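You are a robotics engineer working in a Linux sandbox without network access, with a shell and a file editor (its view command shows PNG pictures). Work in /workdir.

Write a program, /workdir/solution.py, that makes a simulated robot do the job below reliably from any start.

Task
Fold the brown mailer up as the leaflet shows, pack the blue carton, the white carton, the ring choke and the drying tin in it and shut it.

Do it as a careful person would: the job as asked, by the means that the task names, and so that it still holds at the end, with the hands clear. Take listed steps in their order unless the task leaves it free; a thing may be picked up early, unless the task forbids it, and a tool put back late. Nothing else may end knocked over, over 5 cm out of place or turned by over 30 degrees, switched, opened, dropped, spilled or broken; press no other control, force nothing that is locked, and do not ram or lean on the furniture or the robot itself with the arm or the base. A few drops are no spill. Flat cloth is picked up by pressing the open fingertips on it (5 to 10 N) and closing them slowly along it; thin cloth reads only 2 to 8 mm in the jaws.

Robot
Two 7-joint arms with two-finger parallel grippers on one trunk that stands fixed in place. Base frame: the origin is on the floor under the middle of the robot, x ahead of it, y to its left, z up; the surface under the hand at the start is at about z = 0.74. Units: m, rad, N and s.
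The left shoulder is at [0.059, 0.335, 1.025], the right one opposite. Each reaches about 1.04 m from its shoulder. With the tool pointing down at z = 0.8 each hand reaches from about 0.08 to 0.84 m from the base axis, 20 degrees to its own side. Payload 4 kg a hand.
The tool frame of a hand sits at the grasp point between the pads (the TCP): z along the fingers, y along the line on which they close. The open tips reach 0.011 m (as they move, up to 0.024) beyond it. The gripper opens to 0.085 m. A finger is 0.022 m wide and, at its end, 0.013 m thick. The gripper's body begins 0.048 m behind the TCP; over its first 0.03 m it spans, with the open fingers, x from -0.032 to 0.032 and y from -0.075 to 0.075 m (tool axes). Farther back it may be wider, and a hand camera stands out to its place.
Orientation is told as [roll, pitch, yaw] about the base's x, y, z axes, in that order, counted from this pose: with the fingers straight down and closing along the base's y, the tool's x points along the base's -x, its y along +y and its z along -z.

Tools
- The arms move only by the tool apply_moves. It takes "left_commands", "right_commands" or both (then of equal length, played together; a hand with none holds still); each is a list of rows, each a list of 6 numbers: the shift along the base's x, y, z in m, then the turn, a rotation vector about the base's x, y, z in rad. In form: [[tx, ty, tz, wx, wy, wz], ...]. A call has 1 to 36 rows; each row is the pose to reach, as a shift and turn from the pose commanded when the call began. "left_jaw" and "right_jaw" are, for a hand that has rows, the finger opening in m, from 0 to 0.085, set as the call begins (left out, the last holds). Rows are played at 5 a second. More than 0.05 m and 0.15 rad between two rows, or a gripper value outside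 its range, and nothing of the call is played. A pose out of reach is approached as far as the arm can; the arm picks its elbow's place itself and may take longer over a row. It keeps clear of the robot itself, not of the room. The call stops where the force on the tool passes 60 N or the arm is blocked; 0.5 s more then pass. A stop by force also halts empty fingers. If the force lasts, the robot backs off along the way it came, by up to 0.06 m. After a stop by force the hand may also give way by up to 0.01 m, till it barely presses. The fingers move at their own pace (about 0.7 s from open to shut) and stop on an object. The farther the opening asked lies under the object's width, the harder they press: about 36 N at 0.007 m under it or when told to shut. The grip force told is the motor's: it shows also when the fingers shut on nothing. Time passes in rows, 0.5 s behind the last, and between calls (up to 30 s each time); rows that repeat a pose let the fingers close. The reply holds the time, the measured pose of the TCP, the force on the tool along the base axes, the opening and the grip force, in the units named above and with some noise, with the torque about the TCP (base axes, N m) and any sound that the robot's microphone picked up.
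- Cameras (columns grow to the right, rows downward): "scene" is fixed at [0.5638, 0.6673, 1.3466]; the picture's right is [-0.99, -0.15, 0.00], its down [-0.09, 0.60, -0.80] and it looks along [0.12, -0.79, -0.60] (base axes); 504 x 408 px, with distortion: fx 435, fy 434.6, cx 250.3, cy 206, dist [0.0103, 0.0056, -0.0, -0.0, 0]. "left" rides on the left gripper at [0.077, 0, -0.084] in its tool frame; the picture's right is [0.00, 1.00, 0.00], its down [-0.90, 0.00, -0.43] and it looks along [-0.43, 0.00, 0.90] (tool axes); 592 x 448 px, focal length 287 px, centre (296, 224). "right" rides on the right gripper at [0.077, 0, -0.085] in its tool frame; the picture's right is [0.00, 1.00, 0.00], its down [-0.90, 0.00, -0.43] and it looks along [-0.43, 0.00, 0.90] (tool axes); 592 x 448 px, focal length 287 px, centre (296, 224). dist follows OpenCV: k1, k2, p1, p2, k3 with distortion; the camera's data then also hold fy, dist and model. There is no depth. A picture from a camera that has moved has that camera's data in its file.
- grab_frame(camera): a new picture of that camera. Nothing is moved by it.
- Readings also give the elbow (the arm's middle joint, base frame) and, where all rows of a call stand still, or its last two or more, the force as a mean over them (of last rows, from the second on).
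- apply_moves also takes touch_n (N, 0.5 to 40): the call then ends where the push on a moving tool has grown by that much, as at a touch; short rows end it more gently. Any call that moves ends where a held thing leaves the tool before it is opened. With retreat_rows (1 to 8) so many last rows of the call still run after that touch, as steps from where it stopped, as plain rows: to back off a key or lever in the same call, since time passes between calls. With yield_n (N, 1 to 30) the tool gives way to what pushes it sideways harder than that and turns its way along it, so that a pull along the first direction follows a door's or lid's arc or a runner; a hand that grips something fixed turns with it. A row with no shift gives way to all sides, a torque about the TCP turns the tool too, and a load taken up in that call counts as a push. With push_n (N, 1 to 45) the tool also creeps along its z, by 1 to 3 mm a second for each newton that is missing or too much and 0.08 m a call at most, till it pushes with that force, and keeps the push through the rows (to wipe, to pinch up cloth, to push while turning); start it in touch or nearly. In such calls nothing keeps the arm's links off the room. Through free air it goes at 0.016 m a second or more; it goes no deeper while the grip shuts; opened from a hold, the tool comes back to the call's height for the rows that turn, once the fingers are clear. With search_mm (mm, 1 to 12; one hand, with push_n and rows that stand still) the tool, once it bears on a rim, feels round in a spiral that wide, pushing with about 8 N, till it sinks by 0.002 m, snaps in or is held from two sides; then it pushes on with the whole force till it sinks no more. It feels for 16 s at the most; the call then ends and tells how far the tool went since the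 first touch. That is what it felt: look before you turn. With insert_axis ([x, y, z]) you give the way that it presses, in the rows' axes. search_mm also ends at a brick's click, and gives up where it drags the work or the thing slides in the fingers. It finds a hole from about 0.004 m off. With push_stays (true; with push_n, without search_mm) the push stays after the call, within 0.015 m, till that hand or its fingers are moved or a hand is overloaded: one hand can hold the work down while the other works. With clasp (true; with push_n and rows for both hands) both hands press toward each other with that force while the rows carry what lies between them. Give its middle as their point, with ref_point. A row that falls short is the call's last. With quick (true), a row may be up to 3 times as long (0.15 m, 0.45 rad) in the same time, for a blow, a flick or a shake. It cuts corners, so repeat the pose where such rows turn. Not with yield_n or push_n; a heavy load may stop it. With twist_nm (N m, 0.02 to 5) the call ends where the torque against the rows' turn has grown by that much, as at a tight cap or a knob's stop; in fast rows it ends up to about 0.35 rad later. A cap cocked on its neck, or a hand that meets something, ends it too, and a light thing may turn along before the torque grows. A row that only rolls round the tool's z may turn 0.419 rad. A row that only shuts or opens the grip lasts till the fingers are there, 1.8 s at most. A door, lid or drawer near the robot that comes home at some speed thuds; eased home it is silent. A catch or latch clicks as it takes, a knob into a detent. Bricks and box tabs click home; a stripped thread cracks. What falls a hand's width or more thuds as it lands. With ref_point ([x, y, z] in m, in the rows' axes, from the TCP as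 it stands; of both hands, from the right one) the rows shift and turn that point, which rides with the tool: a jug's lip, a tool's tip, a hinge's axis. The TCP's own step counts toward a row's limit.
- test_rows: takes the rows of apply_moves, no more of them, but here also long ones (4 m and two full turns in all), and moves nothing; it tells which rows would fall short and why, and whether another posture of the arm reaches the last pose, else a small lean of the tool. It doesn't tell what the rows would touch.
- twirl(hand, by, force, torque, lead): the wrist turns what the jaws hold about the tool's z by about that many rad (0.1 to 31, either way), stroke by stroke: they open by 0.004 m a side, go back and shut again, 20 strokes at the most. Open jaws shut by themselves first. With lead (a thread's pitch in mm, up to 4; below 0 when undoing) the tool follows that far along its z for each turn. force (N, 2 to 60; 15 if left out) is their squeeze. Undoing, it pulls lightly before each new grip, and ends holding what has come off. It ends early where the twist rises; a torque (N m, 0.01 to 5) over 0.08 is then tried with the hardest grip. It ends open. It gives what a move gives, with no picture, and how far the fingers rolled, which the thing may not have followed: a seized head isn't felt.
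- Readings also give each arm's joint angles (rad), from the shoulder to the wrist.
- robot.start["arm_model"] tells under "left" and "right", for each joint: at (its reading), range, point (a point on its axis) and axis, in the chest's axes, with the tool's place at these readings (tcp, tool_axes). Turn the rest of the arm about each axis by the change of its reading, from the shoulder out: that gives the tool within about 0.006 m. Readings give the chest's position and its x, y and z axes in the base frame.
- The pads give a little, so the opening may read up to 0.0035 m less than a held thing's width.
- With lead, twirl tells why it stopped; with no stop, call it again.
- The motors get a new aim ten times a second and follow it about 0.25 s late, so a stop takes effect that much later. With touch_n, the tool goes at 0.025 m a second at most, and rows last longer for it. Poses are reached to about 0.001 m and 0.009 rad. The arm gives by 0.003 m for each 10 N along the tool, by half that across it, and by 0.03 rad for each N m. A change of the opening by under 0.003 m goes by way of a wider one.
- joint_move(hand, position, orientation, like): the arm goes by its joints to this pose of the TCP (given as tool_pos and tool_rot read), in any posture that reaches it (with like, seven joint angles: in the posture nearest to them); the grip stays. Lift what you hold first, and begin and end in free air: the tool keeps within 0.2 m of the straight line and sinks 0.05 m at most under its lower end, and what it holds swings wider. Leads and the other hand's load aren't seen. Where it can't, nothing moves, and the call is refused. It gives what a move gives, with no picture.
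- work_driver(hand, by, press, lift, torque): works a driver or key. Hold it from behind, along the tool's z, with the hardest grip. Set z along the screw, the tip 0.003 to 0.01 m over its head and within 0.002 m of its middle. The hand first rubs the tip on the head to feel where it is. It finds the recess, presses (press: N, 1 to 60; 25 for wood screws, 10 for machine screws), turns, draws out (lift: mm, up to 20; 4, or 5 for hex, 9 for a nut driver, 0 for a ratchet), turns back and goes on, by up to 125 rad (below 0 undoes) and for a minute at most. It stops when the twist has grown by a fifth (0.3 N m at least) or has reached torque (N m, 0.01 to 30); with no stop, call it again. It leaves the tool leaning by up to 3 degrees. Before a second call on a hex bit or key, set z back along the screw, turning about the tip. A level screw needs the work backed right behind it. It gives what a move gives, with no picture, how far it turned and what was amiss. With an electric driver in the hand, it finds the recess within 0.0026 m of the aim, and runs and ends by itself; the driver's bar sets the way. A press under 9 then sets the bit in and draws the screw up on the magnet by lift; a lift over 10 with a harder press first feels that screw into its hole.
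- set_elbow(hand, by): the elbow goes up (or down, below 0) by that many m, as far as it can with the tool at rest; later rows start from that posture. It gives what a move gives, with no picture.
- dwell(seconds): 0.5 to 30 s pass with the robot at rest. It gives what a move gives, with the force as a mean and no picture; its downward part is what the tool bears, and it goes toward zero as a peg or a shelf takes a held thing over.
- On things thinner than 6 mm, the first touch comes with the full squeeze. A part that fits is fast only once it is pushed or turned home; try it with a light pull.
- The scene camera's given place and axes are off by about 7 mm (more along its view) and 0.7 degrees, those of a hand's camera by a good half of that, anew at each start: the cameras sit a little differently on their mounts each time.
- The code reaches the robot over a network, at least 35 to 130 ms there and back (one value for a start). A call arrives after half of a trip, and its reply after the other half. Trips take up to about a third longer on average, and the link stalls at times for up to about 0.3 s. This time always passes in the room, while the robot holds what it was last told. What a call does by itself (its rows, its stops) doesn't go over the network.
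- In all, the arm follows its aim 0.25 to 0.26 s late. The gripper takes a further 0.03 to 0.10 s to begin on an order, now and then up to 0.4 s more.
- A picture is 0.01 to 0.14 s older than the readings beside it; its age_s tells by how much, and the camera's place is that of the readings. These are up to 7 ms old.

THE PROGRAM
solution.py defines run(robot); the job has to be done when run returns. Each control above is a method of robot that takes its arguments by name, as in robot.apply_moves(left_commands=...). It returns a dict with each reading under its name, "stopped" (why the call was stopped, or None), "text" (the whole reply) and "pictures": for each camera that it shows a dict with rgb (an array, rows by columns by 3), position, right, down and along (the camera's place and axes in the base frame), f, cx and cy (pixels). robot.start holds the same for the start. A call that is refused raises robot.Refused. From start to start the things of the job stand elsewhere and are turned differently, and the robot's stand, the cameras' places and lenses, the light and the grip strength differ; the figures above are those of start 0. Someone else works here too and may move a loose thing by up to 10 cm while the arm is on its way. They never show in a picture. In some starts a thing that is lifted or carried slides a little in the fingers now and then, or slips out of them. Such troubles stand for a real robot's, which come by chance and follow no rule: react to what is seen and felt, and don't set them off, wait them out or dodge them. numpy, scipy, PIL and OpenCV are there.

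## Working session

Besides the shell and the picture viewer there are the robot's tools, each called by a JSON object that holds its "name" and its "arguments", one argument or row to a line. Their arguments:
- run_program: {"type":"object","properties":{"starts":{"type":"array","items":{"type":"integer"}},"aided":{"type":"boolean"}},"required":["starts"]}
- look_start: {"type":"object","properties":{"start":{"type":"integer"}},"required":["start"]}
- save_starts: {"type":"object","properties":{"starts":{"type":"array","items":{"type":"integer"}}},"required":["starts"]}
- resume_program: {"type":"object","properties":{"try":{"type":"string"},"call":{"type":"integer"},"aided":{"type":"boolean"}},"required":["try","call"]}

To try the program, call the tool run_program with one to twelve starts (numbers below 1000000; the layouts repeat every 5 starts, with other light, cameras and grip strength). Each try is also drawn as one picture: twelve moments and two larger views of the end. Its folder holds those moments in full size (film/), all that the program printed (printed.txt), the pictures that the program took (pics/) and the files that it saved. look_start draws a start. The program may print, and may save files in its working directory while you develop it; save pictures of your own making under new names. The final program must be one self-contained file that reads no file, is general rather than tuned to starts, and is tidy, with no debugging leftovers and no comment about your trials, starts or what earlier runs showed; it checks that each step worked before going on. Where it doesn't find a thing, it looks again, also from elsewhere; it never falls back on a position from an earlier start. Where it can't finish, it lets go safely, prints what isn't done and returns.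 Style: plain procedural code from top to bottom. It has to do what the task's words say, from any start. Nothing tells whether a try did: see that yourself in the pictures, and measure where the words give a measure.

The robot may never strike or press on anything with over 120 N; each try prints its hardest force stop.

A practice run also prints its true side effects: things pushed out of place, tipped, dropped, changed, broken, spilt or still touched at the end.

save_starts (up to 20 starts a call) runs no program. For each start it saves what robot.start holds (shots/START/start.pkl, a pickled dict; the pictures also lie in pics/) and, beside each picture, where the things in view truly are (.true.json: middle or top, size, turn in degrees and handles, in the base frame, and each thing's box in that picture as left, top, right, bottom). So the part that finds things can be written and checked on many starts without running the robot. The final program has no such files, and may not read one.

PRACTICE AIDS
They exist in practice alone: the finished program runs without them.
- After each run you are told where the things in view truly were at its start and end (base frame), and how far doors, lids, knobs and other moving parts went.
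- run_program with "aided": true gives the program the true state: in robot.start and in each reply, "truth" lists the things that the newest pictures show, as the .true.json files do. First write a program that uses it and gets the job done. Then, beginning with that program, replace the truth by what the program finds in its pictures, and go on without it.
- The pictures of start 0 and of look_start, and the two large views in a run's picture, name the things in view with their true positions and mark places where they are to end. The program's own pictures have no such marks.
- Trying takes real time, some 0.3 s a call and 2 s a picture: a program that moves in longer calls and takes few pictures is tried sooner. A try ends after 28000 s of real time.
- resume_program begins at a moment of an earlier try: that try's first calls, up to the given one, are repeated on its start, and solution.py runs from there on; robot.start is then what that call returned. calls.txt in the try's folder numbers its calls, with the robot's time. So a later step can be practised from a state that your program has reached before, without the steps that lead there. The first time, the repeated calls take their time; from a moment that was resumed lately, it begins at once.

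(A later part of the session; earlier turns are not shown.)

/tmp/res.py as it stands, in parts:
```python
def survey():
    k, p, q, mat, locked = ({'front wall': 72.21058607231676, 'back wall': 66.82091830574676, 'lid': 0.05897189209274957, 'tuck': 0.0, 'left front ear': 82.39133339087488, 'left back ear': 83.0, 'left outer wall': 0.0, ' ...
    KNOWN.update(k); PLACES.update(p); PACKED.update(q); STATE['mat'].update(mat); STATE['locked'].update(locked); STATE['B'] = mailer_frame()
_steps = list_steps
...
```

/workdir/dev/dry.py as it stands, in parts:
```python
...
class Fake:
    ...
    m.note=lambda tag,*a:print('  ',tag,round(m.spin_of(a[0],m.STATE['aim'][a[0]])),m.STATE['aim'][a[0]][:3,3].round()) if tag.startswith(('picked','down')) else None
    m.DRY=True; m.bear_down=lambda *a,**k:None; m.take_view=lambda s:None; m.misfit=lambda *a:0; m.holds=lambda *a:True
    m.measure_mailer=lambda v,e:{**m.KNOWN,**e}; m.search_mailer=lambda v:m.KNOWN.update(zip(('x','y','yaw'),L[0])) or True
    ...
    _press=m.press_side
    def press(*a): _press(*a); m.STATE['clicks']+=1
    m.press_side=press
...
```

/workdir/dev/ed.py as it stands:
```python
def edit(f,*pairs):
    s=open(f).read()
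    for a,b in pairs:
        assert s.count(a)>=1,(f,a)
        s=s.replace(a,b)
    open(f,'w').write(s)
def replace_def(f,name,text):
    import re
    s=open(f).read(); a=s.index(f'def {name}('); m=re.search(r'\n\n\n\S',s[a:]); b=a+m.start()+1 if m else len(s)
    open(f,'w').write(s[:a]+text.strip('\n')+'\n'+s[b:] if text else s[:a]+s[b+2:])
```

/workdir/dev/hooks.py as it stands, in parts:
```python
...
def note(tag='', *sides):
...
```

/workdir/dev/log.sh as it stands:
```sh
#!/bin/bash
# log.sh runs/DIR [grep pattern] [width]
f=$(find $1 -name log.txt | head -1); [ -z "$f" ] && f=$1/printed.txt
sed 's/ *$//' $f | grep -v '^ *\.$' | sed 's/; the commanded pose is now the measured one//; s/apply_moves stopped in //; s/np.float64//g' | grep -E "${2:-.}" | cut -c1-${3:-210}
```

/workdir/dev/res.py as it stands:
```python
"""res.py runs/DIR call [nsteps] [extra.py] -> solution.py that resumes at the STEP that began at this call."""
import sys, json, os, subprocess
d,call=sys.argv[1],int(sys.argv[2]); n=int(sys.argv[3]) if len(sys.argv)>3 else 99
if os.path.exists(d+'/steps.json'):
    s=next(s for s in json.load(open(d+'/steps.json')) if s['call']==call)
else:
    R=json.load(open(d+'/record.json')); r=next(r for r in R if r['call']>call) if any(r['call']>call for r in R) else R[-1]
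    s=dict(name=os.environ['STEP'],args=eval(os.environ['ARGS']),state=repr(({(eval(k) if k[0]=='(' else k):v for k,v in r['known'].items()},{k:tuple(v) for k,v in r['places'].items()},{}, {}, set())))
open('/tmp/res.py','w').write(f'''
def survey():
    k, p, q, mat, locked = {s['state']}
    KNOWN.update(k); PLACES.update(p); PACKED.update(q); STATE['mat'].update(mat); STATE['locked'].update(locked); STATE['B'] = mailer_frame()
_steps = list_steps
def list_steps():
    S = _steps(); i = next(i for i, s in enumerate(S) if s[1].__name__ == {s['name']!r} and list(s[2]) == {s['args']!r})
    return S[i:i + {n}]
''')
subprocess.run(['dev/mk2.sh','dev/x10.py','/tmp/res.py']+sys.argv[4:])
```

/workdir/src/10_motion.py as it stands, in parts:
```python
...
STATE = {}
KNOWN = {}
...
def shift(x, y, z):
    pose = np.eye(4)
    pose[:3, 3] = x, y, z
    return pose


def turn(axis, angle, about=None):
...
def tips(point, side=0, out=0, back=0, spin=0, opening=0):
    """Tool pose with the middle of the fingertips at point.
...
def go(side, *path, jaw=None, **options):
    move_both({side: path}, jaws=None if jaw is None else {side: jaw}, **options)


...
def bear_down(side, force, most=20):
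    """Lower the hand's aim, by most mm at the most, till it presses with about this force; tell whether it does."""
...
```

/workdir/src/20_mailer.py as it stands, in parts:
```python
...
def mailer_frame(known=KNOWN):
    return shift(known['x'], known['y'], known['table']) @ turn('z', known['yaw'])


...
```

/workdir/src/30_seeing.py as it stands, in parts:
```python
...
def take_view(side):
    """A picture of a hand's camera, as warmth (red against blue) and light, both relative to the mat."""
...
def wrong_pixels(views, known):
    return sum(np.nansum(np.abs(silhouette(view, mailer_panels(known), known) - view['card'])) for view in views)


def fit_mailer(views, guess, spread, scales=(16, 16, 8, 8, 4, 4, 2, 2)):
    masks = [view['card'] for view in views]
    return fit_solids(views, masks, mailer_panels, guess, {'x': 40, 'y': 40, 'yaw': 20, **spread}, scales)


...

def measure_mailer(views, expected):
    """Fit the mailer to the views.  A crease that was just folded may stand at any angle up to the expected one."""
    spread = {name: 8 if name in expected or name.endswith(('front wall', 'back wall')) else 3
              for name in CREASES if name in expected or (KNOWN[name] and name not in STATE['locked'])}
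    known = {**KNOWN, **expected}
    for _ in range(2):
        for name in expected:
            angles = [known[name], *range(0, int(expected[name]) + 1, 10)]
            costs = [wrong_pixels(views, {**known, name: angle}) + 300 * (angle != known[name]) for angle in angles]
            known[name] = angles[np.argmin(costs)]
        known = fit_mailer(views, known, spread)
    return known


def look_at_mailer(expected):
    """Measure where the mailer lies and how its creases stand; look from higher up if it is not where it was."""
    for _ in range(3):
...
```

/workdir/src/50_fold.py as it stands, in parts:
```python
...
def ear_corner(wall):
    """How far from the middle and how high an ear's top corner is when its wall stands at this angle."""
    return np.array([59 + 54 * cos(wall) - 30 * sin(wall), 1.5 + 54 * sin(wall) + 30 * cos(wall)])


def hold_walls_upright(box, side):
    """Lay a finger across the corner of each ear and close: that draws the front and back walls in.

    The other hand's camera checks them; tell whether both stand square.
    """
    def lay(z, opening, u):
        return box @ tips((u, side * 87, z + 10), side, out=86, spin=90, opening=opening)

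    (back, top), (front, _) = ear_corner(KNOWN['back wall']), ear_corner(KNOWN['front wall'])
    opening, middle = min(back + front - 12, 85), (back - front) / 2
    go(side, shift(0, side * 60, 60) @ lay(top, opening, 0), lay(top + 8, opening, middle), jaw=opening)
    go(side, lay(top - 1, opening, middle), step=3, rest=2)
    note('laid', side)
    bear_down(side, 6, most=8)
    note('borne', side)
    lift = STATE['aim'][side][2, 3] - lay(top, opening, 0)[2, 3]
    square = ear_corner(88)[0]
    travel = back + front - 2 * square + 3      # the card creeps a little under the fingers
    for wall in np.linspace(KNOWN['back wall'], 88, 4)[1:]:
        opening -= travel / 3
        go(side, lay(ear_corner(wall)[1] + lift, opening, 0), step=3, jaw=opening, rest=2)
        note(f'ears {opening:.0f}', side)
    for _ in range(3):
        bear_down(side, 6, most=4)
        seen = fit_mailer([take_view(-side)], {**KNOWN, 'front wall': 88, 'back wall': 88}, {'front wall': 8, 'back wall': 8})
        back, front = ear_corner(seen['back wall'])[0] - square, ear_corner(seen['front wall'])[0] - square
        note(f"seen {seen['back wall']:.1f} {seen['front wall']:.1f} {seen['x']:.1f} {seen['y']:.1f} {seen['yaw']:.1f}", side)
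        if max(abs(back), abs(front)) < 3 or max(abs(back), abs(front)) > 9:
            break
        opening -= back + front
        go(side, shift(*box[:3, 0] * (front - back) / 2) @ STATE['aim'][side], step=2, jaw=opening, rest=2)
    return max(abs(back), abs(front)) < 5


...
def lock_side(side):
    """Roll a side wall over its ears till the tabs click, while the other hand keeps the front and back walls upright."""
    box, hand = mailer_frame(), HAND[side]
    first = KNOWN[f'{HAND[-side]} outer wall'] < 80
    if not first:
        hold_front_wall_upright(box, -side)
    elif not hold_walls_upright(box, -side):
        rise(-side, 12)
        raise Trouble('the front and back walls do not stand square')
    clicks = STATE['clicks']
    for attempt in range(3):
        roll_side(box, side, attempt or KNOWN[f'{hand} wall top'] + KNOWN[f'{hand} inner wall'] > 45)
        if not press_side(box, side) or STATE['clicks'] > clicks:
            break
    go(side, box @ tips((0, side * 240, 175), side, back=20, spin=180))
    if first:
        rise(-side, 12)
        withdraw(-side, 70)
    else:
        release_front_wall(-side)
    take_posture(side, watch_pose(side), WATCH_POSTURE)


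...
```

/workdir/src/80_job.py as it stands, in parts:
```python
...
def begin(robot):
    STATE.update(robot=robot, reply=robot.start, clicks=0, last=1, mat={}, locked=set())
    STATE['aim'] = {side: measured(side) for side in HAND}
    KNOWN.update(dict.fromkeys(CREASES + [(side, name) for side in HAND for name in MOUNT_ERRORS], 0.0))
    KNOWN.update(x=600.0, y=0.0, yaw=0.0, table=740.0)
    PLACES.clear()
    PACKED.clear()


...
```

```bash
cd /workdir; dev/log.sh runs/042_start20 . 200 | grep -v 'left the tool' | sed 's/ e-*0\.[0-9]*//g'
```

```text
LOOK [3] 308s q=0.06 (554,0,-2.0) [ 0.7 -0.8  0. ] FW=73 BW=68
[5] 317s laid tq 0.02 | l [3, 88, 73] F[-0.4, -0.9, 0.5] w85.2 | BW=67.0 FW=72.9 LBE=83.2 LFE=84.1 M[553, 1, 741] y-2 t0
[7] 320s borne tq -0.14 | l [3, 88, 72] F[0.1, 0.6, 10.4] w85.2 | BW=66.6 FW=73.4 LBE=83.4 LFE=84.2 M[553, 1, 741] y-2 t0
[8] 322s ears 76 tq -0.13 tilt -0.6 | l [2, 86, 71] F[0.4, -1.6, 10.1] w74.7 | BW=72.3 FW=77.2 LBE=87.7 LFE=87.5 M[553, 1, 742] y-2 t0
[9] 323s ears 66 tq -0.04 tilt -0.7 | l [1, 85, 70] F[-1.0, -0.4, 9.9] w64.0 | BW=78.4 FW=82.1 LBE=87.5 LFE=87.7 M[553, 1, 742] y-2 t0
[10] 324s ears 57 tq 0.05 tilt -0.7 | l [1, 86, 68] F[0.6, -1.2, 10.6] w55.7 | BW=83.0 FW=86.0 LBE=86.9 LFE=87.3 M[553, 1, 742] y-2 t0
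[11] 325s ears 48 tq -0.03 tilt -0.5 | l [0, 85, 65] F[-0.1, -0.6, 8.6] w45.3 | BW=89.2 FW=90.3 LBE=86.8 LFE=87.0 M[553, 1, 742] y-2 t0
[12] 325s seen 89.9 91.4 552.9 -4.6 -1.8 | l [0, 85, 65] F[-0.1, -0.6, 8.6] w45.3 | BW=89.2 FW=90.3 LBE=86.8 LFE=87.0 M[553, 1, 742] y-2 t0
[13] 337s later | l [0, 85, 65] F[-0.1, -1.6, 8.8] w45.3 | BW=89.2 FW=90.3 LBE=86.2 LFE=85.6 M[554, 1, 742] y-2 t0
LOOK [18] 342s q=0.06 (554,0,-1.9) [-0.3 -0.6  0.1] FW=73 BW=80
[20] 351s laid tq -0.08 | l [-4, 87, 71] F[0.1, 0.7, 1.1] w76.2 | BW=79.2 FW=72.9 LBE=83.3 LFE=83.1 M[554, 1, 741] y-2 t0
[21] 352s borne tq -0.08 | l [-4, 87, 70] F[-1.9, 0.6, 9.3] w76.2 | BW=79.4 FW=73.3 LBE=83.5 LFE=83.7 M[554, 1, 741] y-2 t0
[22] 354s ears 70 tq 0.11 tilt 0.9 | l [-3, 86, 69] F[0.9, -0.3, 10.2] w69.3 | BW=81.4 FW=78.0 LBE=85.7 LFE=85.9 M[554, 1, 741] y-2 t0
[23] 355s ears 64 tq -0.10 tilt 0.8 | l [-2, 87, 68] F[-0.2, 0.2, 9.5] w63.0 | BW=84.3 FW=81.7 LBE=84.1 LFE=84.0 M[554, 1, 741] y-2 t0
[24] 356s ears 58 tq -0.04 tilt 0.2 | l [-1, 86, 67] F[-0.4, -0.8, 8.7] w57.5 | BW=85.9 FW=84.9 LBE=85.1 LFE=84.1 M[554, 1, 742] y-2 t0
[25] 357s ears 52 tq -0.02 tilt -0.2 | l [0, 86, 66] F[-0.5, 0.1, 9.9] w50.9 | BW=88.3 FW=88.8 LBE=85.0 LFE=84.7 M[554, 1, 742] y-2 t0
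[26] 357s seen 89.2 89.6 553.4 0.3 -1.8 | l [0, 86, 66] F[-0.5, 0.1, 9.9] w50.9 | BW=88.3 FW=88.8 LBE=85.0 LFE=84.7 M[554, 1, 742] y-2 t0
[27] 369s later | l [0, 86, 66] F[-0.3, -1.2, 9.6] w50.9 | BW=88.3 FW=88.9 LBE=84.7 LFE=84.5 M[554, 1, 742] y-2 t0
LOOK [32] 373s q=0.05 (554,0,-1.9) [-0.1 -0.5  0.1] FW=73 BW=80
```

```bash
cd /workdir; python3 - <<'E'
import sys; sys.path.insert(0,'dev')
from ed import *
replace_def('src/50_fold.py','hold_walls_upright','''
def hold_walls_upright(box, side):
    """Press a finger on the corner of each ear and close: that draws the front and back walls in.

    The other hand's camera checks them; tell whether both stand square.
    """
    def lay(part, lift):
        """The hand's pose and opening when the walls have come this part of their way."""
        (back, high), (front, low) = (ear_corner(KNOWN[wall] + part * (87 - KNOWN[wall])) for wall in ('back wall', 'front wall'))
        tilt = turn('y', np.degrees((low - high) / (back + front)))
        pose = shift((back - front) / 2, 0, (high + low) / 2 + lift) @ tilt @ tips((0, side * 87, 10), side, out=86, spin=90, opening=back + front - inset)
        return box @ pose, back + front - inset

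    inset = max(ear_corner(KNOWN['back wall'])[0] + ear_corner(KNOWN['front wall'])[0] - 85, 9)
    pose, opening = lay(0, 0)
    go(side, shift(0, side * 60, 60) @ pose, shift(0, 0, 8) @ pose, jaw=opening)
    go(side, shift(0, 0, -2) @ pose, step=3, rest=2)
    bear_down(side, 11, most=9)
    note('borne', side)
    lift = (STATE['aim'][side] - pose)[2, 3]
    for part in 0.25, 0.5, 0.75, 1:
        pose, opening = lay(part, lift)
        go(side, pose, step=3, jaw=opening, rest=2)
        note(f'ears {opening:.0f}', side)
    spread = {'x': 2, 'y': 1, 'yaw': 0.5, 'front wall': 8, 'back wall': 8}
    seen = fit_mailer([take_view(-side)], {**KNOWN, 'front wall': 86, 'back wall': 86}, spread, (8, 8, 4, 4, 4, 2, 2, 2))
    note(f"seen {seen['back wall']:.1f} {seen['front wall']:.1f} {seen['x']:.1f} {seen['y']:.1f} {seen['yaw']:.1f}", side)
    return all(84.5 < seen[wall] < 92 for wall in ('front wall', 'back wall'))
''')
edit('src/50_fold.py',("attempt or KNOWN[f'{hand} wall top'] + KNOWN[f'{hand} inner wall'] > 45)\n","side in STATE['rolled'])\n        STATE['rolled'].add(side)\n"),("for attempt in range(3):\n        roll_side","for _ in range(3):\n        roll_side"))
edit('src/80_job.py',("locked=set())","rolled=set(), locked=set())"))
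replace_def('src/30_seeing.py','measure_mailer','''
def measure_mailer(views, expected):
    """Fit the mailer to the views.  A crease that was just folded may stand at any angle up to the expected one."""
    spread = {name: 8 if name in expected or name.endswith(('front wall', 'back wall')) else 3
              for name in CREASES if name in expected or (KNOWN[name] and name not in STATE['locked'])}
    known = fit_mailer(views, {**KNOWN, **expected}, {}, (16, 16, 8))
    if wrong_pixels(views, KNOWN) < 0.7 * wrong_pixels(views, known):
        known = dict(KNOWN)
    for _ in range(2):
        for name in expected:
            angles = [known[name], *range(0, int(expected[name]) + 1, 10)]
            costs = [wrong_pixels(views, {**known, name: angle}) + 300 * (angle != known[name]) for angle in angles]
            known[name] = angles[np.argmin(costs)]
        known = fit_mailer(views, known, spread)
    return known
''')
E
cat dev/lk.py
```

```text
"""replay recorded looks without truth"""
from it0 import *
cv2.setNumThreads(1)
NAMES = {'front wall': 'FW', 'back wall': 'BW', 'lid': 'L', 'tuck': 'TF'}
for _h in ('left', 'right'):
    for _p, _s in (('front ear', 'FE'), ('back ear', 'BE'), ('outer wall', 'OW'), ('wall top', 'WT'), ('inner wall', 'IW'), ('wing', 'LW')): NAMES[f'{_h} {_p}'] = _h[0].upper() + _s
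def seated(h): return {'front wall':88,'back wall':87,f'{h} outer wall': 89.5, f'{h} wall top': 92, f'{h} inner wall': 88,f'{h} front ear':89.5,f'{h} back ear':89.5}
SEQ=[{'back wall':76,'lid':1},{'front wall':74},{'left front ear':84,'left back ear':80},{'right front ear':84,'right back ear':82},{'right outer wall':45,'right wall top':4,'right inner wall':1},seated('right'),seated('left'),{},{'right wing':86},{'left wing':86},{'lid':90,'tuck':89}]
for d in sys.argv[1:]:
    reset(); RV=run_views(d); V=[view(f) for r,f in RV[:6]]; print('==',d); t0=time.time()
    m.search_mailer(V[:2]); a=m.misfit(V[:2],m.KNOWN)
    m.KNOWN.update(m.fit_mailer(V,m.KNOWN,{'table':20,**{(s,n):z for s in m.HAND for n,z in m.MOUNT_ERRORS.items()}},(8,8,4,4,2,2)))
    print('survey misfit',round(a,2),round(m.misfit(V,m.KNOWN),2),'table',round(m.KNOWN['table'],1),'edge',m.find_edge(V[:4]),round(time.time()-t0,1))
    seq=list(SEQ)
    for i in range(6,len(RV)-1):
        (r,f),(r2,f2)=RV[i],RV[i+1]
        if not(r['side']==1 and r2['side']==-1 and r2['call']==r['call']+1): continue
        T={**r['truth'],**r2['truth']}; K={(eval(k) if k[0]=='(' else k):x for k,x in r['known'].items()}
        if K['back wall']==0: m.KNOWN.update({k:K[k] for k in('x','y','yaw')}); ex={}
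        else: ex=seq.pop(0)
        W=[view(f),view(f2)]; t0=time.time(); k=m.measure_mailer(W,ex); m.KNOWN.update(k); t=T.get('brown mailer')
        e=[k['x']-t['centre'][0]*1000,k['y']-t['centre'][1]*1000,k['yaw']-t['yaw']-90] if t else [9]*3
        print(os.path.basename(f)[:3],f"q={m.misfit(W,k):.2f} {time.time()-t0:.0f}s",np.round(e,1),' '.join(f"{s}={k[n]:.0f}"+(f"({T[s]['now']:.0f})" if s in T else '') for n,s in NAMES.items() if n in ex or (n.endswith(('front wall','back wall')) and k[n]) or (s in T and abs(T[s]['now']-k[n])>7)))
        for h in ('left','right'):
            if f'{h} wall top' in ex and ex[f'{h} wall top']>50 and k[f'{h} outer wall']>80:
                S=seated(h); m.KNOWN.update(S); m.STATE['locked']|={n for n in S if h in n}
```

```bash
cd /workdir; python3 - <<'E'
import sys; sys.path.insert(0,'dev')
from ed import *
edit('src/30_seeing.py',("""    known = fit_mailer(views, {**KNOWN, **expected}, {}, (16, 16, 8))
    if wrong_pixels(views, KNOWN) < 0.7 * wrong_pixels(views, known):
        known = dict(KNOWN)
""","""    known = {**KNOWN, **expected}
"""))
edit('dev/res.py',("STATE['B'] = mailer_frame()","STATE['B'] = mailer_frame(); look_at_mailer({{}})"))
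edit('dev/dry.py',("m.bear_down=lambda *a,**k:None","m.bear_down=lambda *a,**k:True"),("def press(*a): _press(*a); m.STATE['clicks']+=1","def press(*a): _press(*a); m.STATE['clicks']+=1; return True"))
E
dev/mk2.sh dev/x10.py; python3 -W ignore dev/dry.py 2 | grep -vE 'picked|down|STEP|left lid|right table' | cut -c1-150
```

```text
SURVEY {'x': 602.0, 'y': 3.0, 'yaw': -6.0, 'table': 740.0, 'edge': 480.0}
call 22 {'left limit': 7} ['fold_back_wall:680']
   !22 limit left 7
call 35 {'hands': 4} ['fold_front_wall:706']
call 36 {'hands': 12} ['fold_front_wall:708']
call 39 {'hands': 7} ['fold_front_wall:712']
call 41 {'hands': 15} ['fold_front_wall:715']
   !68 apply_moves [ 0.35745744 -0.52569683  1.24888247]
   !69 set_elbow [ 0.38864979 -0.41661078  1.27269637]
   !91 apply_moves [ 0.36106786 -0.55772761  1.21056804]
   !93 set_elbow [ 0.40183983 -0.44951534  1.23890587]
   !109 apply_moves [ 0.33774883 -0.54485627  1.25649823]
   !110 set_elbow [ 0.3778595  -0.41894009  1.28559494]
call 272 {'hands': 11} ['shut_lid:1202', 'close_lid:1188']
call 273 {'hands': 11} ['shut_lid:1202', 'close_lid:1190']
call 276 {'hands': 11} ['shut_lid:1203', 'rise:216']
call 277 {'right lid': 0} ['look_around:1238', 'look_at_mailer:462', 'views_from:406']
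The mailer is folded, packed and shut.
calls 277 time 607
```

{"name": "run_program", "arguments": {
  "starts": [21,22,23,24],
  "aided": true
}}

```text
start 21: the program ran to its end; ended at 965 s after 437 calls; force stops 0; side effects: none; picture: runs/043_start21/film.png
truly, at the start (base frame, m): brown mailer middle [0.608, -0.044, 0.741], turned -81.0 degrees; blue carton middle [0.581, -0.362, 0.751], turned -110.0 degrees; brown mailer inside top [0.612, -0.043, 0.743], turned -81.0 degrees; white carton middle [0.77, 0.188, 0.751], turned -76.0 degrees; ring choke middle [0.559, 0.285, 0.75], turned -83.0 degrees; drying tin middle [0.793, -0.295, 0.75], turned -68.0 degrees; brown mailer left front ear middle [0.502, 0.061, 0.741], turned to -0.0 degrees (shut 90.0, open 0.0); brown mailer left inner wall middle [0.576, 0.145, 0.741], turned to 0.0 degrees (shut 90.0, open 0.0); brown mailer left wall top middle [0.582, 0.114, 0.741], turned to 0.0 degrees (shut 90.0, open 0.0); brown mailer left outer wall middle [0.587, 0.082, 0.741], turned to -0.0 degrees (shut 90.0, open 0.0); brown mailer right front ear middle [0.542, -0.178, 0.741], turned to -0.0 degrees (shut 90.0, open 0.0); brown mailer front wall middle [0.521, -0.058, 0.741], turned to 0.0 degrees (shut 90.0, open 0.0); brown mailer right wall top middle [0.634, -0.202, 0.741], turned to 0.0 degrees (shut 90.0, open 0.0); brown mailer right inner wall middle [0.639, -0.233, 0.741], turned to 0.0 degrees (shut 90.0, open 0.0); brown mailer right outer wall middle [0.629, -0.17, 0.741], turned to -0.0 degrees (shut 90.0, open 0.0); brown mailer left back ear middle [0.673, 0.09, 0.741], turned to 0.0 degrees (shut 90.0, open 0.0)
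truly, at the end (base frame, m): brown mailer left wall top middle [0.546, 0.091, 0.799], turned to 93.3 degrees (shut 90.0, open 0.0); brown mailer right wall top middle [0.541, -0.099, 0.799], turned to 92.2 degrees (shut 90.0, open 0.0); brown mailer left outer wall middle [0.546, 0.095, 0.771], turned to 89.5 degrees (shut 90.0, open 0.0); brown mailer right outer wall middle [0.541, -0.102, 0.771], turned to 89.5 degrees (shut 90.0, open 0.0); brown mailer left lid wing middle [0.546, 0.084, 0.776], turned to 88.9 degrees (shut 90.0, open 0.0); brown mailer right lid wing middle [0.541, -0.091, 0.776], turned to 88.9 degrees (shut 90.0, open 0.0); brown mailer right inner wall middle [0.541, -0.095, 0.771], turned to 87.1 degrees (shut 90.0, open 0.0); brown mailer lid middle [0.544, -0.004, 0.797], turned to 91.0 degrees (shut 90.0, open 0.0); brown mailer back wall middle [0.602, -0.005, 0.771], turned to 91.3 degrees (shut 90.0, open 0.0); brown mailer tuck flap middle [0.487, -0.002, 0.769], turned to 88.5 degrees (shut 90.0, open 0.0); brown mailer front wall middle [0.483, -0.002, 0.77], turned to 87.0 degrees (shut 90.0, open 0.0)
truly, parts that move: brown mailer left front ear turns from 90 (shut) to 0 (open) degrees: -0 at the start, -0 to 145.5 on the way, 89.5 at the end; brown mailer left inner wall turns from 90 (shut) to 0 (open) degrees: 0 at the start, 0 to 109.5 on the way, 86 at the end; brown mailer left wall top turns from 90 (shut) to 0 (open) degrees: 0 at the start, -0.2 to 98.5 on the way, 93.3 at the end; brown mailer left outer wall turns from 90 (shut) to 0 (open) degrees: -0 at the start, -0.1 to 90.5 on the way, 89.5 at the end; brown mailer right front ear turns from 90 (shut) to 0 (open) degrees: -0 at the start, -0 to 143.4 on the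 way, 89.5 at the end; brown mailer front wall turns from 90 (shut) to 0 (open) degrees: 0 at the start, -3.9 to 122.5 on the way, 87 at the end; brown mailer right wall top turns from 90 (shut) to 0 (open) degrees: 0 at the start, 0 to 99.1 on the way, 92.2 at the end; brown mailer right inner wall turns from 90 (shut) to 0 (open) degrees: 0 at the start, 0 to 109 on the way, 87.1 at the end
Trying to fold up the back wall: the ring choke slipped out of the fingers.
Trying to pack the white carton: the white carton slipped out of the fingers.
Trying to pack the ring choke: the fingers missed the ring choke.
Trying to shut the lid: the lid stands at 80 degrees.
The mailer is folded, packed and shut.

start 22: the program ran to its end; ended at 799 s after 350 calls; force stops 0; side effects: none; picture: runs/043_start22/film.png
truly, at the start (base frame, m): brown mailer middle [0.602, 0.003, 0.741], turned -96.0 degrees; blue carton middle [0.609, -0.319, 0.751], turned -85.0 degrees; brown mailer inside top [0.606, 0.002, 0.743], turned -96.0 degrees; white carton middle [0.649, 0.289, 0.751], turned -58.0 degrees; ring choke middle [0.727, 0.217, 0.75], turned -57.0 degrees; drying tin middle [0.731, -0.298, 0.75], turned -84.0 degrees; brown mailer right inner wall middle [0.581, -0.188, 0.741], turned to 0.0 degrees (shut 90.0, open 0.0); brown mailer right wall top middle [0.585, -0.156, 0.741], turned to 0.0 degrees (shut 90.0, open 0.0); brown mailer right front ear middle [0.503, -0.108, 0.741], turned to -0.0 degrees (shut 90.0, open 0.0); brown mailer left front ear middle [0.529, 0.133, 0.741], turned to -0.0 degrees (shut 90.0, open 0.0); brown mailer right outer wall middle [0.588, -0.124, 0.741], turned to -0.0 degrees (shut 90.0, open 0.0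); brown mailer front wall middle [0.515, 0.012, 0.741], turned to 0.0 degrees (shut 90.0, open 0.0); brown mailer left outer wall middle [0.616, 0.13, 0.741], turned to -0.0 degrees (shut 90.0, open 0.0); brown mailer left wall top middle [0.62, 0.162, 0.741], turned to 0.0 degrees (shut 90.0, open 0.0); brown mailer right back ear middle [0.675, -0.127, 0.741], turned to 0.0 degrees (shut 90.0, open 0.0); brown mailer left inner wall middle [0.623, 0.193, 0.741], turned to 0.0 degrees (shut 90.0, open 0.0)
truly, at the end (base frame, m): brown mailer right wall top middle [0.552, -0.096, 0.799], turned to 92.5 degrees (shut 90.0, open 0.0); brown mailer left wall top middle [0.557, 0.094, 0.799], turned to 94.0 degrees (shut 90.0, open 0.0); brown mailer right outer wall middle [0.552, -0.1, 0.771], turned to 89.5 degrees (shut 90.0, open 0.0); brown mailer left outer wall middle [0.557, 0.097, 0.771], turned to 89.5 degrees (shut 90.0, open 0.0); brown mailer right lid wing middle [0.552, -0.088, 0.776], turned to 88.9 degrees (shut 90.0, open 0.0); brown mailer right inner wall middle [0.552, -0.092, 0.771], turned to 86.8 degrees (shut 90.0, open 0.0); brown mailer left lid wing middle [0.556, 0.086, 0.776], turned to 88.9 degrees (shut 90.0, open 0.0); brown mailer lid middle [0.554, -0.001, 0.797], turned to 91.0 degrees (shut 90.0, open 0.0); brown mailer back wall middle [0.613, -0.002, 0.771], turned to 91.3 degrees (shut 90.0, open 0.0); brown mailer tuck flap middle [0.498, 0.0, 0.769], turned to 88.6 degrees (shut 90.0, open 0.0); brown mailer front wall middle [0.494, 0.0, 0.77], turned to 88.0 degrees (shut 90.0, open 0.0)
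truly, parts that move: brown mailer right inner wall turns from 90 (shut) to 0 (open) degrees: 0 at the start, 0 to 109.6 on the way, 86.8 at the end; brown mailer right wall top turns from 90 (shut) to 0 (open) degrees: 0 at the start, -0.2 to 99.1 on the way, 92.5 at the end; brown mailer right front ear turns from 90 (shut) to 0 (open) degrees: -0 at the start, -0 to 146.7 on the way, 89.5 at the end; brown mailer left front ear turns from 90 (shut) to 0 (open) degrees: -0 at the start, -0 to 145.8 on the way, 89.5 at the end; brown mailer right outer wall turns from 90 (shut) to 0 (open) degrees: -0 at the start, -0 to 90.5 on the way, 89.5 at the end; brown mailer front wall turns from 90 (shut) to 0 (open) degrees: 0 at the start, -3.7 to 122.7 on the way, 88 at the end; brown mailer left outer wall turns from 90 (shut) to 0 (open) degrees: -0 at the start, -0 to 90.4 on the way, 89.5 at the end; brown mailer left wall top turns from 90 (shut) to 0 (open) degrees: 0 at the start, -0.1 to 95.6 on the way, 94 at the end
Trying to fold in the right ears: no hand can get at the white carton.
The mailer is folded, packed and shut.

start 23: the program ran to its end; ended at 617 s after 276 calls; force stops 0; side effects: none; picture: runs/043_start23/film.png
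truly, at the start (base frame, m): brown mailer middle [0.608, 0.032, 0.741], turned -82.0 degrees; blue carton middle [0.524, -0.219, 0.751], turned -78.0 degrees; brown mailer inside top [0.612, 0.033, 0.743], turned -82.0 degrees; white carton middle [0.835, 0.248, 0.751], turned -58.0 degrees; ring choke middle [0.612, 0.37, 0.75], turned -106.0 degrees; drying tin middle [0.772, -0.231, 0.75], turned -69.0 degrees; brown mailer left front ear middle [0.505, 0.14, 0.741], turned to -0.0 degrees (shut 90.0, open 0.0); brown mailer left inner wall middle [0.582, 0.222, 0.741], turned to 0.0 degrees (shut 90.0, open 0.0); brown mailer left wall top middle [0.586, 0.191, 0.741], turned to 0.0 degrees (shut 90.0, open 0.0); brown mailer right front ear middle [0.538, -0.099, 0.741], turned to -0.0 degrees (shut 90.0, open 0.0); brown mailer left outer wall middle [0.59, 0.159, 0.741], turned to -0.0 degrees (shut 90.0, open 0.0); brown mailer right inner wall middle [0.634, -0.158, 0.741], turned to 0.0 degrees (shut 90.0, open 0.0); brown mailer right wall top middle [0.629, -0.126, 0.741], turned to 0.0 degrees (shut 90.0, open 0.0); brown mailer right outer wall middle [0.625, -0.094, 0.741], turned to -0.0 degrees (shut 90.0, open 0.0); brown mailer left back ear middle [0.677, 0.164, 0.741], turned to 0.0 degrees (shut 90.0, open 0.0); brown mailer front wall middle [0.521, 0.02, 0.741], turned to 0.0 degrees (shut 90.0, open 0.0)
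truly, at the end (base frame, m): brown mailer middle [0.556, 0.007, 0.741], turned -89.0 degrees; blue carton middle [0.54, -0.34, 0.751], turned -167.0 degrees; brown mailer inside top [0.56, 0.007, 0.743], turned -89.0 degrees; white carton middle [0.835, 0.248, 0.751], turned -58.0 degrees; ring choke middle [0.612, 0.37, 0.75], turned -106.0 degrees; drying tin middle [0.772, -0.231, 0.75], turned -69.0 degrees; brown mailer right lid wing middle [0.627, -0.1, 0.858], turned to 0.0 degrees (shut 90.0, open 0.0); brown mailer left lid wing middle [0.622, 0.117, 0.858], turned to 0.8 degrees (shut 90.0, open 0.0); brown mailer left inner wall middle [0.552, 0.192, 0.769], turned to -1.0 degrees (shut 90.0, open 0.0); brown mailer left wall top middle [0.553, 0.165, 0.752], turned to 26.9 degrees (shut 90.0, open 0.0); brown mailer right wall top middle [0.558, -0.088, 0.799], turned to 94.3 degrees (shut 90.0, open 0.0); brown mailer left back ear middle [0.59, 0.109, 0.771], turned to 75.1 degrees (shut 90.0, open 0.0); brown mailer right outer wall middle [0.558, -0.092, 0.771], turned to 89.5 degrees (shut 90.0, open 0.0); brown mailer left outer wall middle [0.553, 0.134, 0.746], turned to 8.0 degrees (shut 90.0, open 0.0); brown mailer right back ear middle [0.594, -0.087, 0.771], turned to 89.5 degrees (shut 90.0, open 0.0); brown mailer left front ear middle [0.52, 0.105, 0.77], turned to 80.0 degrees (shut 90.0, open 0.0)
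truly, parts that move: brown mailer left front ear turns from 90 (shut) to 0 (open) degrees: -0 at the start, -0 to 146.4 on the way, 80 at the end; brown mailer left inner wall turns from 90 (shut) to 0 (open) degrees: 0 at the start, -1.1 to 6 on the way, -1 at the end; brown mailer left wall top turns from 90 (shut) to 0 (open) degrees: 0 at the start, 0 to 26.9 on the way, 26.9 at the end; brown mailer right front ear turns from 90 (shut) to 0 (open) degrees: -0 at the start, -0 to 146.4 on the way, 89.5 at the end; brown mailer left outer wall turns from 90 (shut) to 0 (open) degrees: -0 at the start, -0 to 9.7 on the way, 8 at the end; brown mailer right inner wall turns from 90 (shut) to 0 (open) degrees: 0 at the start, 0 to 109.4 on the way, 84.9 at the end; brown mailer right wall top turns from 90 (shut) to 0 (open) degrees: 0 at the start, -0.1 to 98.6 on the way, 94.3 at the end; brown mailer right outer wall turns from 90 (shut) to 0 (open) degrees: -0 at the start, -0 to 90.4 on the way, 89.5 at the end
Trying to raise the right wall: no hand can get at the white carton.
Trying to raise the left wall: the left outer wall stands at 6 degrees.
Trying to raise the left wall: the left outer wall stands at 9 degrees.
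Trying to raise the left wall: the left outer wall stands at 8 degrees.
Trying to raise the left wall: the left outer wall stands at 6 degrees.
Trying to raise the left wall: the left outer wall stands at 7 degrees.
Not done: raise the left wall, lock the left wall, pack the blue carton, pack the white carton, pack the ring

start 24: the program ran to its end; ended at 778 s after 340 calls; force stops 0; side effects: none; picture: runs/043_start24/film.png
truly, at the start (base frame, m): brown mailer middle [0.623, -0.051, 0.741], turned -75.0 degrees; blue carton middle [0.657, -0.328, 0.751], turned -86.0 degrees; brown mailer inside top [0.627, -0.05, 0.743], turned -75.0 degrees; white carton middle [0.665, 0.294, 0.751], turned -85.0 degrees; ring choke middle [0.595, 0.332, 0.75], turned -82.0 degrees; drying tin middle [0.754, -0.322, 0.75], turned -123.0 degrees; brown mailer left inner wall middle [0.572, 0.134, 0.741], turned to 0.0 degrees (shut 90.0, open 0.0); brown mailer left wall top middle [0.58, 0.103, 0.741], turned to 0.0 degrees (shut 90.0, open 0.0); brown mailer right front ear middle [0.572, -0.191, 0.741], turned to -0.0 degrees (shut 90.0, open 0.0); brown mailer left outer wall middle [0.589, 0.072, 0.741], turned to -0.0 degrees (shut 90.0, open 0.0); brown mailer left front ear middle [0.507, 0.043, 0.741], turned to -0.0 degrees (shut 90.0, open 0.0); brown mailer left back ear middle [0.674, 0.089, 0.741], turned to 0.0 degrees (shut 90.0, open 0.0); brown mailer front wall middle [0.538, -0.074, 0.741], turned to 0.0 degrees (shut 90.0, open 0.0); brown mailer right outer wall middle [0.657, -0.174, 0.741], turned to -0.0 degrees (shut 90.0, open 0.0); brown mailer right wall top middle [0.666, -0.205, 0.741], turned to 0.0 degrees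 (shut 90.0, open 0.0); brown mailer right inner wall middle [0.674, -0.235, 0.741], turned to 0.0 degrees (shut 90.0, open 0.0)
truly, at the end (base frame, m): brown mailer right wall top middle [0.553, -0.098, 0.799], turned to 92.9 degrees (shut 90.0, open 0.0); brown mailer left wall top middle [0.556, 0.093, 0.799], turned to 92.8 degrees (shut 90.0, open 0.0); brown mailer right outer wall middle [0.553, -0.101, 0.771], turned to 89.5 degrees (shut 90.0, open 0.0); brown mailer left outer wall middle [0.556, 0.096, 0.771], turned to 89.5 degrees (shut 90.0, open 0.0); brown mailer right lid wing middle [0.553, -0.09, 0.776], turned to 88.9 degrees (shut 90.0, open 0.0); brown mailer right inner wall middle [0.554, -0.094, 0.771], turned to 86.4 degrees (shut 90.0, open 0.0); brown mailer left lid wing middle [0.555, 0.085, 0.776], turned to 88.9 degrees (shut 90.0, open 0.0); brown mailer lid middle [0.555, -0.003, 0.798], turned to 90.4 degrees (shut 90.0, open 0.0); brown mailer back wall middle [0.613, -0.003, 0.771], turned to 91.3 degrees (shut 90.0, open 0.0); brown mailer tuck flap middle [0.498, -0.002, 0.77], turned to 89.1 degrees (shut 90.0, open 0.0); brown mailer front wall middle [0.494, -0.002, 0.77], turned to 87.3 degrees (shut 90.0, open 0.0)
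truly, parts that move: brown mailer left inner wall turns from 90 (shut) to 0 (open) degrees: 0 at the start, 0 to 107.3 on the way, 86.5 at the end; brown mailer left wall top turns from 90 (shut) to 0 (open) degrees: 0 at the start, -0.2 to 98.6 on the way, 92.8 at the end; brown mailer right front ear turns from 90 (shut) to 0 (open) degrees: -0 at the start, -0 to 147 on the way, 89.5 at the end; brown mailer left outer wall turns from 90 (shut) to 0 (open) degrees: -0 at the start, -0 to 90.5 on the way, 89.5 at the end; brown mailer left front ear turns from 90 (shut) to 0 (open) degrees: -0 at the start, -0 to 147.1 on the way, 89.5 at the end; brown mailer left back ear turns from 90 (shut) to 0 (open) degrees: 0 at the start, -4 to 141.3 on the way, 89.5 at the end; brown mailer front wall turns from 90 (shut) to 0 (open) degrees: 0 at the start, -3.7 to 120.1 on the way, 87.3 at the end; brown mailer right outer wall turns from 90 (shut) to 0 (open) degrees: -0 at the start, -0 to 90.5 on the way, 89.5 at the end
The mailer is folded, packed and shut.
```

```bash
cd /workdir; for k in 21 22 23 24; do echo == $k; dev/log.sh runs/043_start$k 'seen|click|rocked|flat \||creased' 250 | sed 's/ e-*0\.[0-9]*//g; s/[LR][BF]E=[0-9.]* //g; s/heard: click, click heard.*/CLICK/' | head -14; done
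```

```text
== 21
[156] 366s rocked | l [-60, 26, 38] F[-0.5, 0.0, 2.6] w3.3 | BW=65.9 FW=87.7 LOW=9.5 M[549, -1, 758] y-1 t10
[159] 370s flat | r [0, -205, 13] F[-0.2, -0.2, 0.1] w0.0 | l [-60, 21, 25] F[-0.6, 0.8, 10.4] w2.8 | BW=66.1 FW=88.1 RIW=5.3 ROW=11.0 RWT=6.1 M[550, -2, 742] y0 t0
[160] 375s creased | r [1, -80, 99] F[0.6, -1.7, -1.0] w0.0 | l [-59, 21, 25] F[-0.3, -0.1, 10.0] w2.8 | FW=88.0 RIW=12.8 ROW=90.5 RWT=15.1 M[550, -2, 741] y0 t0
[174] 400s seen 88.9 89.3 549.2 -3.9 -0.5 | l [0, 85, 66] F[0.0, 0.7, 9.1] w49.5 | BW=87.5 FW=87.6 M[551, -1, 742] y-1 t0
   !191 apply_moves  CLICK
[207] 468s rocked | r [-61, -25, 37] F[-0.9, -0.9, -0.5] w2.9 | BW=88.4 FW=88.1 RIW=86.4 ROW=89.5 RWT=92.9 M[549, -3, 758] y-1 t10
[209] 471s flat | l [2, 203, 14] F[-0.5, 1.2, -0.1] w0.0 | r [-59, -20, 24] F[0.5, -0.1, 3.6] w2.9 | BW=88.4 FW=88.1 LIW=5.4 LOW=11.6 LWT=6.1 RIW=86.4 ROW=89.5 RWT=92.9 M[551, -2, 742] y-1 t0
[210] 476s creased | l [0, 80, 99] F[0.1, 1.2, 0.9] w0.0 | r [-58, -21, 24] F[-0.2, -0.3, 5.0] w2.9 | FW=87.5 LIW=12.6 LOW=90.4 LWT=14.5 RIW=86.4 RWT=92.9 M[552, -3, 742] y-1 t0
   !231 apply_moves  CLICK
== 22
[122] 312s rocked | l [-59, 26, 38] F[0.5, 0.4, 1.8] w2.7 | BW=66.2 FW=87.8 LOW=9.6 M[556, 5, 758] y-2 t10
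[125] 316s flat | r [1, -205, 13] F[-0.3, -2.1, -0.1] w0.1 | l [-58, 20, 25] F[-1.0, -1.8, 7.2] w2.7 | BW=66.3 FW=87.4 RIW=5.1 ROW=10.8 RWT=5.9 M[558, 3, 742] y-1 t0
[126] 322s creased | r [0, -79, 99] F[0.2, -1.8, -0.1] w0.1 | l [-58, 20, 25] F[0.2, 0.4, 6.5] w2.7 | FW=87.4 RIW=13.0 ROW=90.5 RWT=15.9 M[558, 4, 742] y-1 t0
[143] 351s seen 87.5 90.2 556.8 -1.2 -1.7 | l [1, 86, 66] F[-0.3, 1.2, 10.2] w49.3 | BW=87.2 FW=88.6 M[557, 3, 742] y-2 t0
   !162 apply_moves  CLICK
[178] 424s rocked | r [-59, -26, 38] F[0.3, -0.4, 3.3] w2.9 | BW=88.8 FW=88.7 RIW=86.2 ROW=89.5 RWT=93.1 M[558, -1, 759] y-1 t10
[180] 428s flat | l [0, 206, 13] F[0.0, 0.7, 0.0] w0.0 | r [-59, -21, 25] F[-0.2, -0.2, 9.1] w2.9 | BW=88.8 FW=88.7 LIW=5.0 LOW=10.7 LWT=5.7 RIW=86.2 ROW=89.5 RWT=93.1 M[559, 0, 742] y-2 t1
[181] 432s creased | l [0, 79, 99] F[0.1, 2.3, 1.0] w0.0 | r [-58, -20, 25] F[-0.9, 0.6, 8.7] w2.9 | FW=87.8 LIW=13.0 LOW=90.4 LWT=17.3 RIW=86.2 RWT=93.1 M[559, 0, 742] y-2 t0
   !202 apply_moves  CLICK
== 23
[123] 319s rocked | l [-60, 25, 38] F[0.0, 0.4, 0.1] w2.8 | BW=65.6 FW=88.0 LOW=9.7 M[556, 8, 758] y1 t10
[126] 324s flat | r [1, -205, 14] F[0.9, -0.4, 1.2] w0.0 | l [-59, 19, 25] F[0.3, -1.4, 8.8] w2.8 | BW=65.7 FW=87.5 RIW=5.5 ROW=11.2 RWT=6.3 M[557, 5, 742] y1 t0
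[127] 329s creased | r [0, -80, 99] F[0.0, -1.2, 1.2] w0.0 | l [-59, 19, 25] F[0.0, -0.7, 7.5] w2.8 | FW=87.5 RIW=12.6 ROW=90.4 RWT=18.2 M[557, 6, 742] y1 t0
[141] 355s seen 89.1 90.9 557.6 5.7 0.7 | l [0, 85, 66] F[0.9, -0.9, 7.8] w46.3 | BW=89.0 FW=89.9 M[558, 6, 742] y0 t0
   !151 apply_moves  CLICK
[175] 423s rocked | r [-60, -25, 37] F[-0.1, 0.6, 0.1] w3.0 | BW=89.9 FW=88.0 RIW=84.7 ROW=89.5 RWT=94.6 M[558, 3, 758] y1 t10
[177] 426s flat | l [0, 205, 13] F[-0.4, 0.1, -0.1] w0.0 | r [-59, -20, 24] F[0.6, 1.3, 5.1] w3.0 | BW=89.5 FW=88.0 LIW=6.0 LOW=9.7 LWT=6.8 RIW=84.7 ROW=89.5 RWT=94.5 M[559, 4, 742] y0 t0
[178] 431s creased | l [-1, 79, 97] F[-0.1, 0.5, 0.3] w0.0 | r [-60, -19, 24] F[0.3, 1.7, 5.9] w3.0 | FW=87.6 LOW=7.3 RIW=84.8 ROW=89.5 RWT=94.5 M[559, 5, 742] y1 t0
[198] 466s rocked | r [-61, -25, 38] F[-0.8, -0.2, 1.2] w2.8 | BW=85.1 FW=87.8 LWT=25.4 RIW=84.8 ROW=89.5 RWT=94.5 M[557, 4, 758] y1 t10
[200] 469s flat | l [0, 206, 14] F[0.9, -0.4, -0.1] w0.0 | r [-60, -19, 24] F[0.0, 2.2, 8.7] w2.8 | BW=85.2 FW=88.0 LOW=6.9 LWT=25.4 RIW=84.8 ROW=89.5 RWT=94.5 M[558, 5, 742] y0 t0
[201] 474s creased | l [0, 80, 98] F[0.0, 0.4, -0.6] w0.0 | r [-59, -20, 24] F[-0.3, 0.1, 7.7] w3.2 | FW=87.5 LOW=8.1 RIW=84.8 ROW=89.5 RWT=94.5 M[559, 5, 741] y0 t0
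[221] 508s rocked | r [-61, -24, 38] F[0.4, -0.3, 2.5] w3.2 | BW=85.2 FW=87.7 LWT=25.4 RIW=84.8 ROW=89.5 RWT=94.4 M[557, 3, 758] y1 t10
[223] 512s flat | l [1, 204, 13] F[-0.4, -0.7, -0.1] w0.0 | r [-60, -17, 25] F[0.1, 1.8, 7.5] w3.0 | FW=87.8 LOW=7.3 LWT=25.4 RIW=84.8 ROW=89.5 RWT=94.4 M[558, 7, 742] y1 t0
[224] 516s creased | l [0, 79, 99] F[-0.6, -0.2, 0.3] w0.0 | r [-60, -18, 25] F[-0.8, 0.0, 7.3] w3.2 | FW=87.8 LOW=8.4 RIW=84.9 ROW=89.5 RWT=94.4 M[558, 6, 742] y1 t0
== 24
[120] 313s rocked | l [-60, 25, 37] F[-0.4, 0.0, 1.2] w3.0 | BW=68.1 FW=87.7 LOW=9.5 M[552, 1, 758] y0 t10
[122] 316s flat | r [1, -205, 12] F[0.6, -0.3, -0.2] w0.0 | l [-59, 20, 25] F[-0.6, -1.6, 7.2] w3.0 | BW=68.2 FW=87.4 RIW=5.3 ROW=10.9 RWT=6.0 M[553, -1, 742] y0 t0
[123] 321s creased | r [0, -80, 98] F[-0.3, -1.0, 1.2] w0.0 | l [-58, 21, 25] F[-1.1, 1.3, 7.7] w3.0 | FW=87.3 RIW=12.8 ROW=90.5 RWT=17.4 M[553, 0, 741] y0 t0
[137] 345s seen 89.3 88.9 554.2 -1.8 -0.9 | l [0, 86, 66] F[-0.5, -1.3, 8.9] w49.4 | BW=87.7 FW=88.4 M[555, -1, 742] y-1 t0
   !147 apply_moves  CLICK
[171] 415s rocked | r [-60, -26, 38] F[0.2, -0.1, 1.1] w3.0 | BW=88.6 FW=88.3 RIW=85.9 ROW=89.5 RWT=93.4 M[555, -2, 758] y-1 t10
[173] 418s flat | l [-1, 206, 12] F[-0.3, 0.1, -0.1] w0.0 | r [-59, -20, 25] F[-0.5, -0.3, 6.1] w3.2 | BW=88.6 FW=88.3 LIW=5.2 LOW=10.6 LWT=5.9 RIW=85.9 ROW=89.5 RWT=93.4 M[556, 0, 742] y-1 t0
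[174] 423s creased | l [-1, 80, 98] F[-0.3, 1.6, 0.9] w0.0 | r [-58, -21, 25] F[-0.1, -0.6, 6.7] w3.2 | FW=87.7 LIW=13.0 LOW=90.4 LWT=17.9 RIW=85.9 RWT=93.4 M[557, -1, 741] y-1 t0
   !195 apply_moves  CLICK
```

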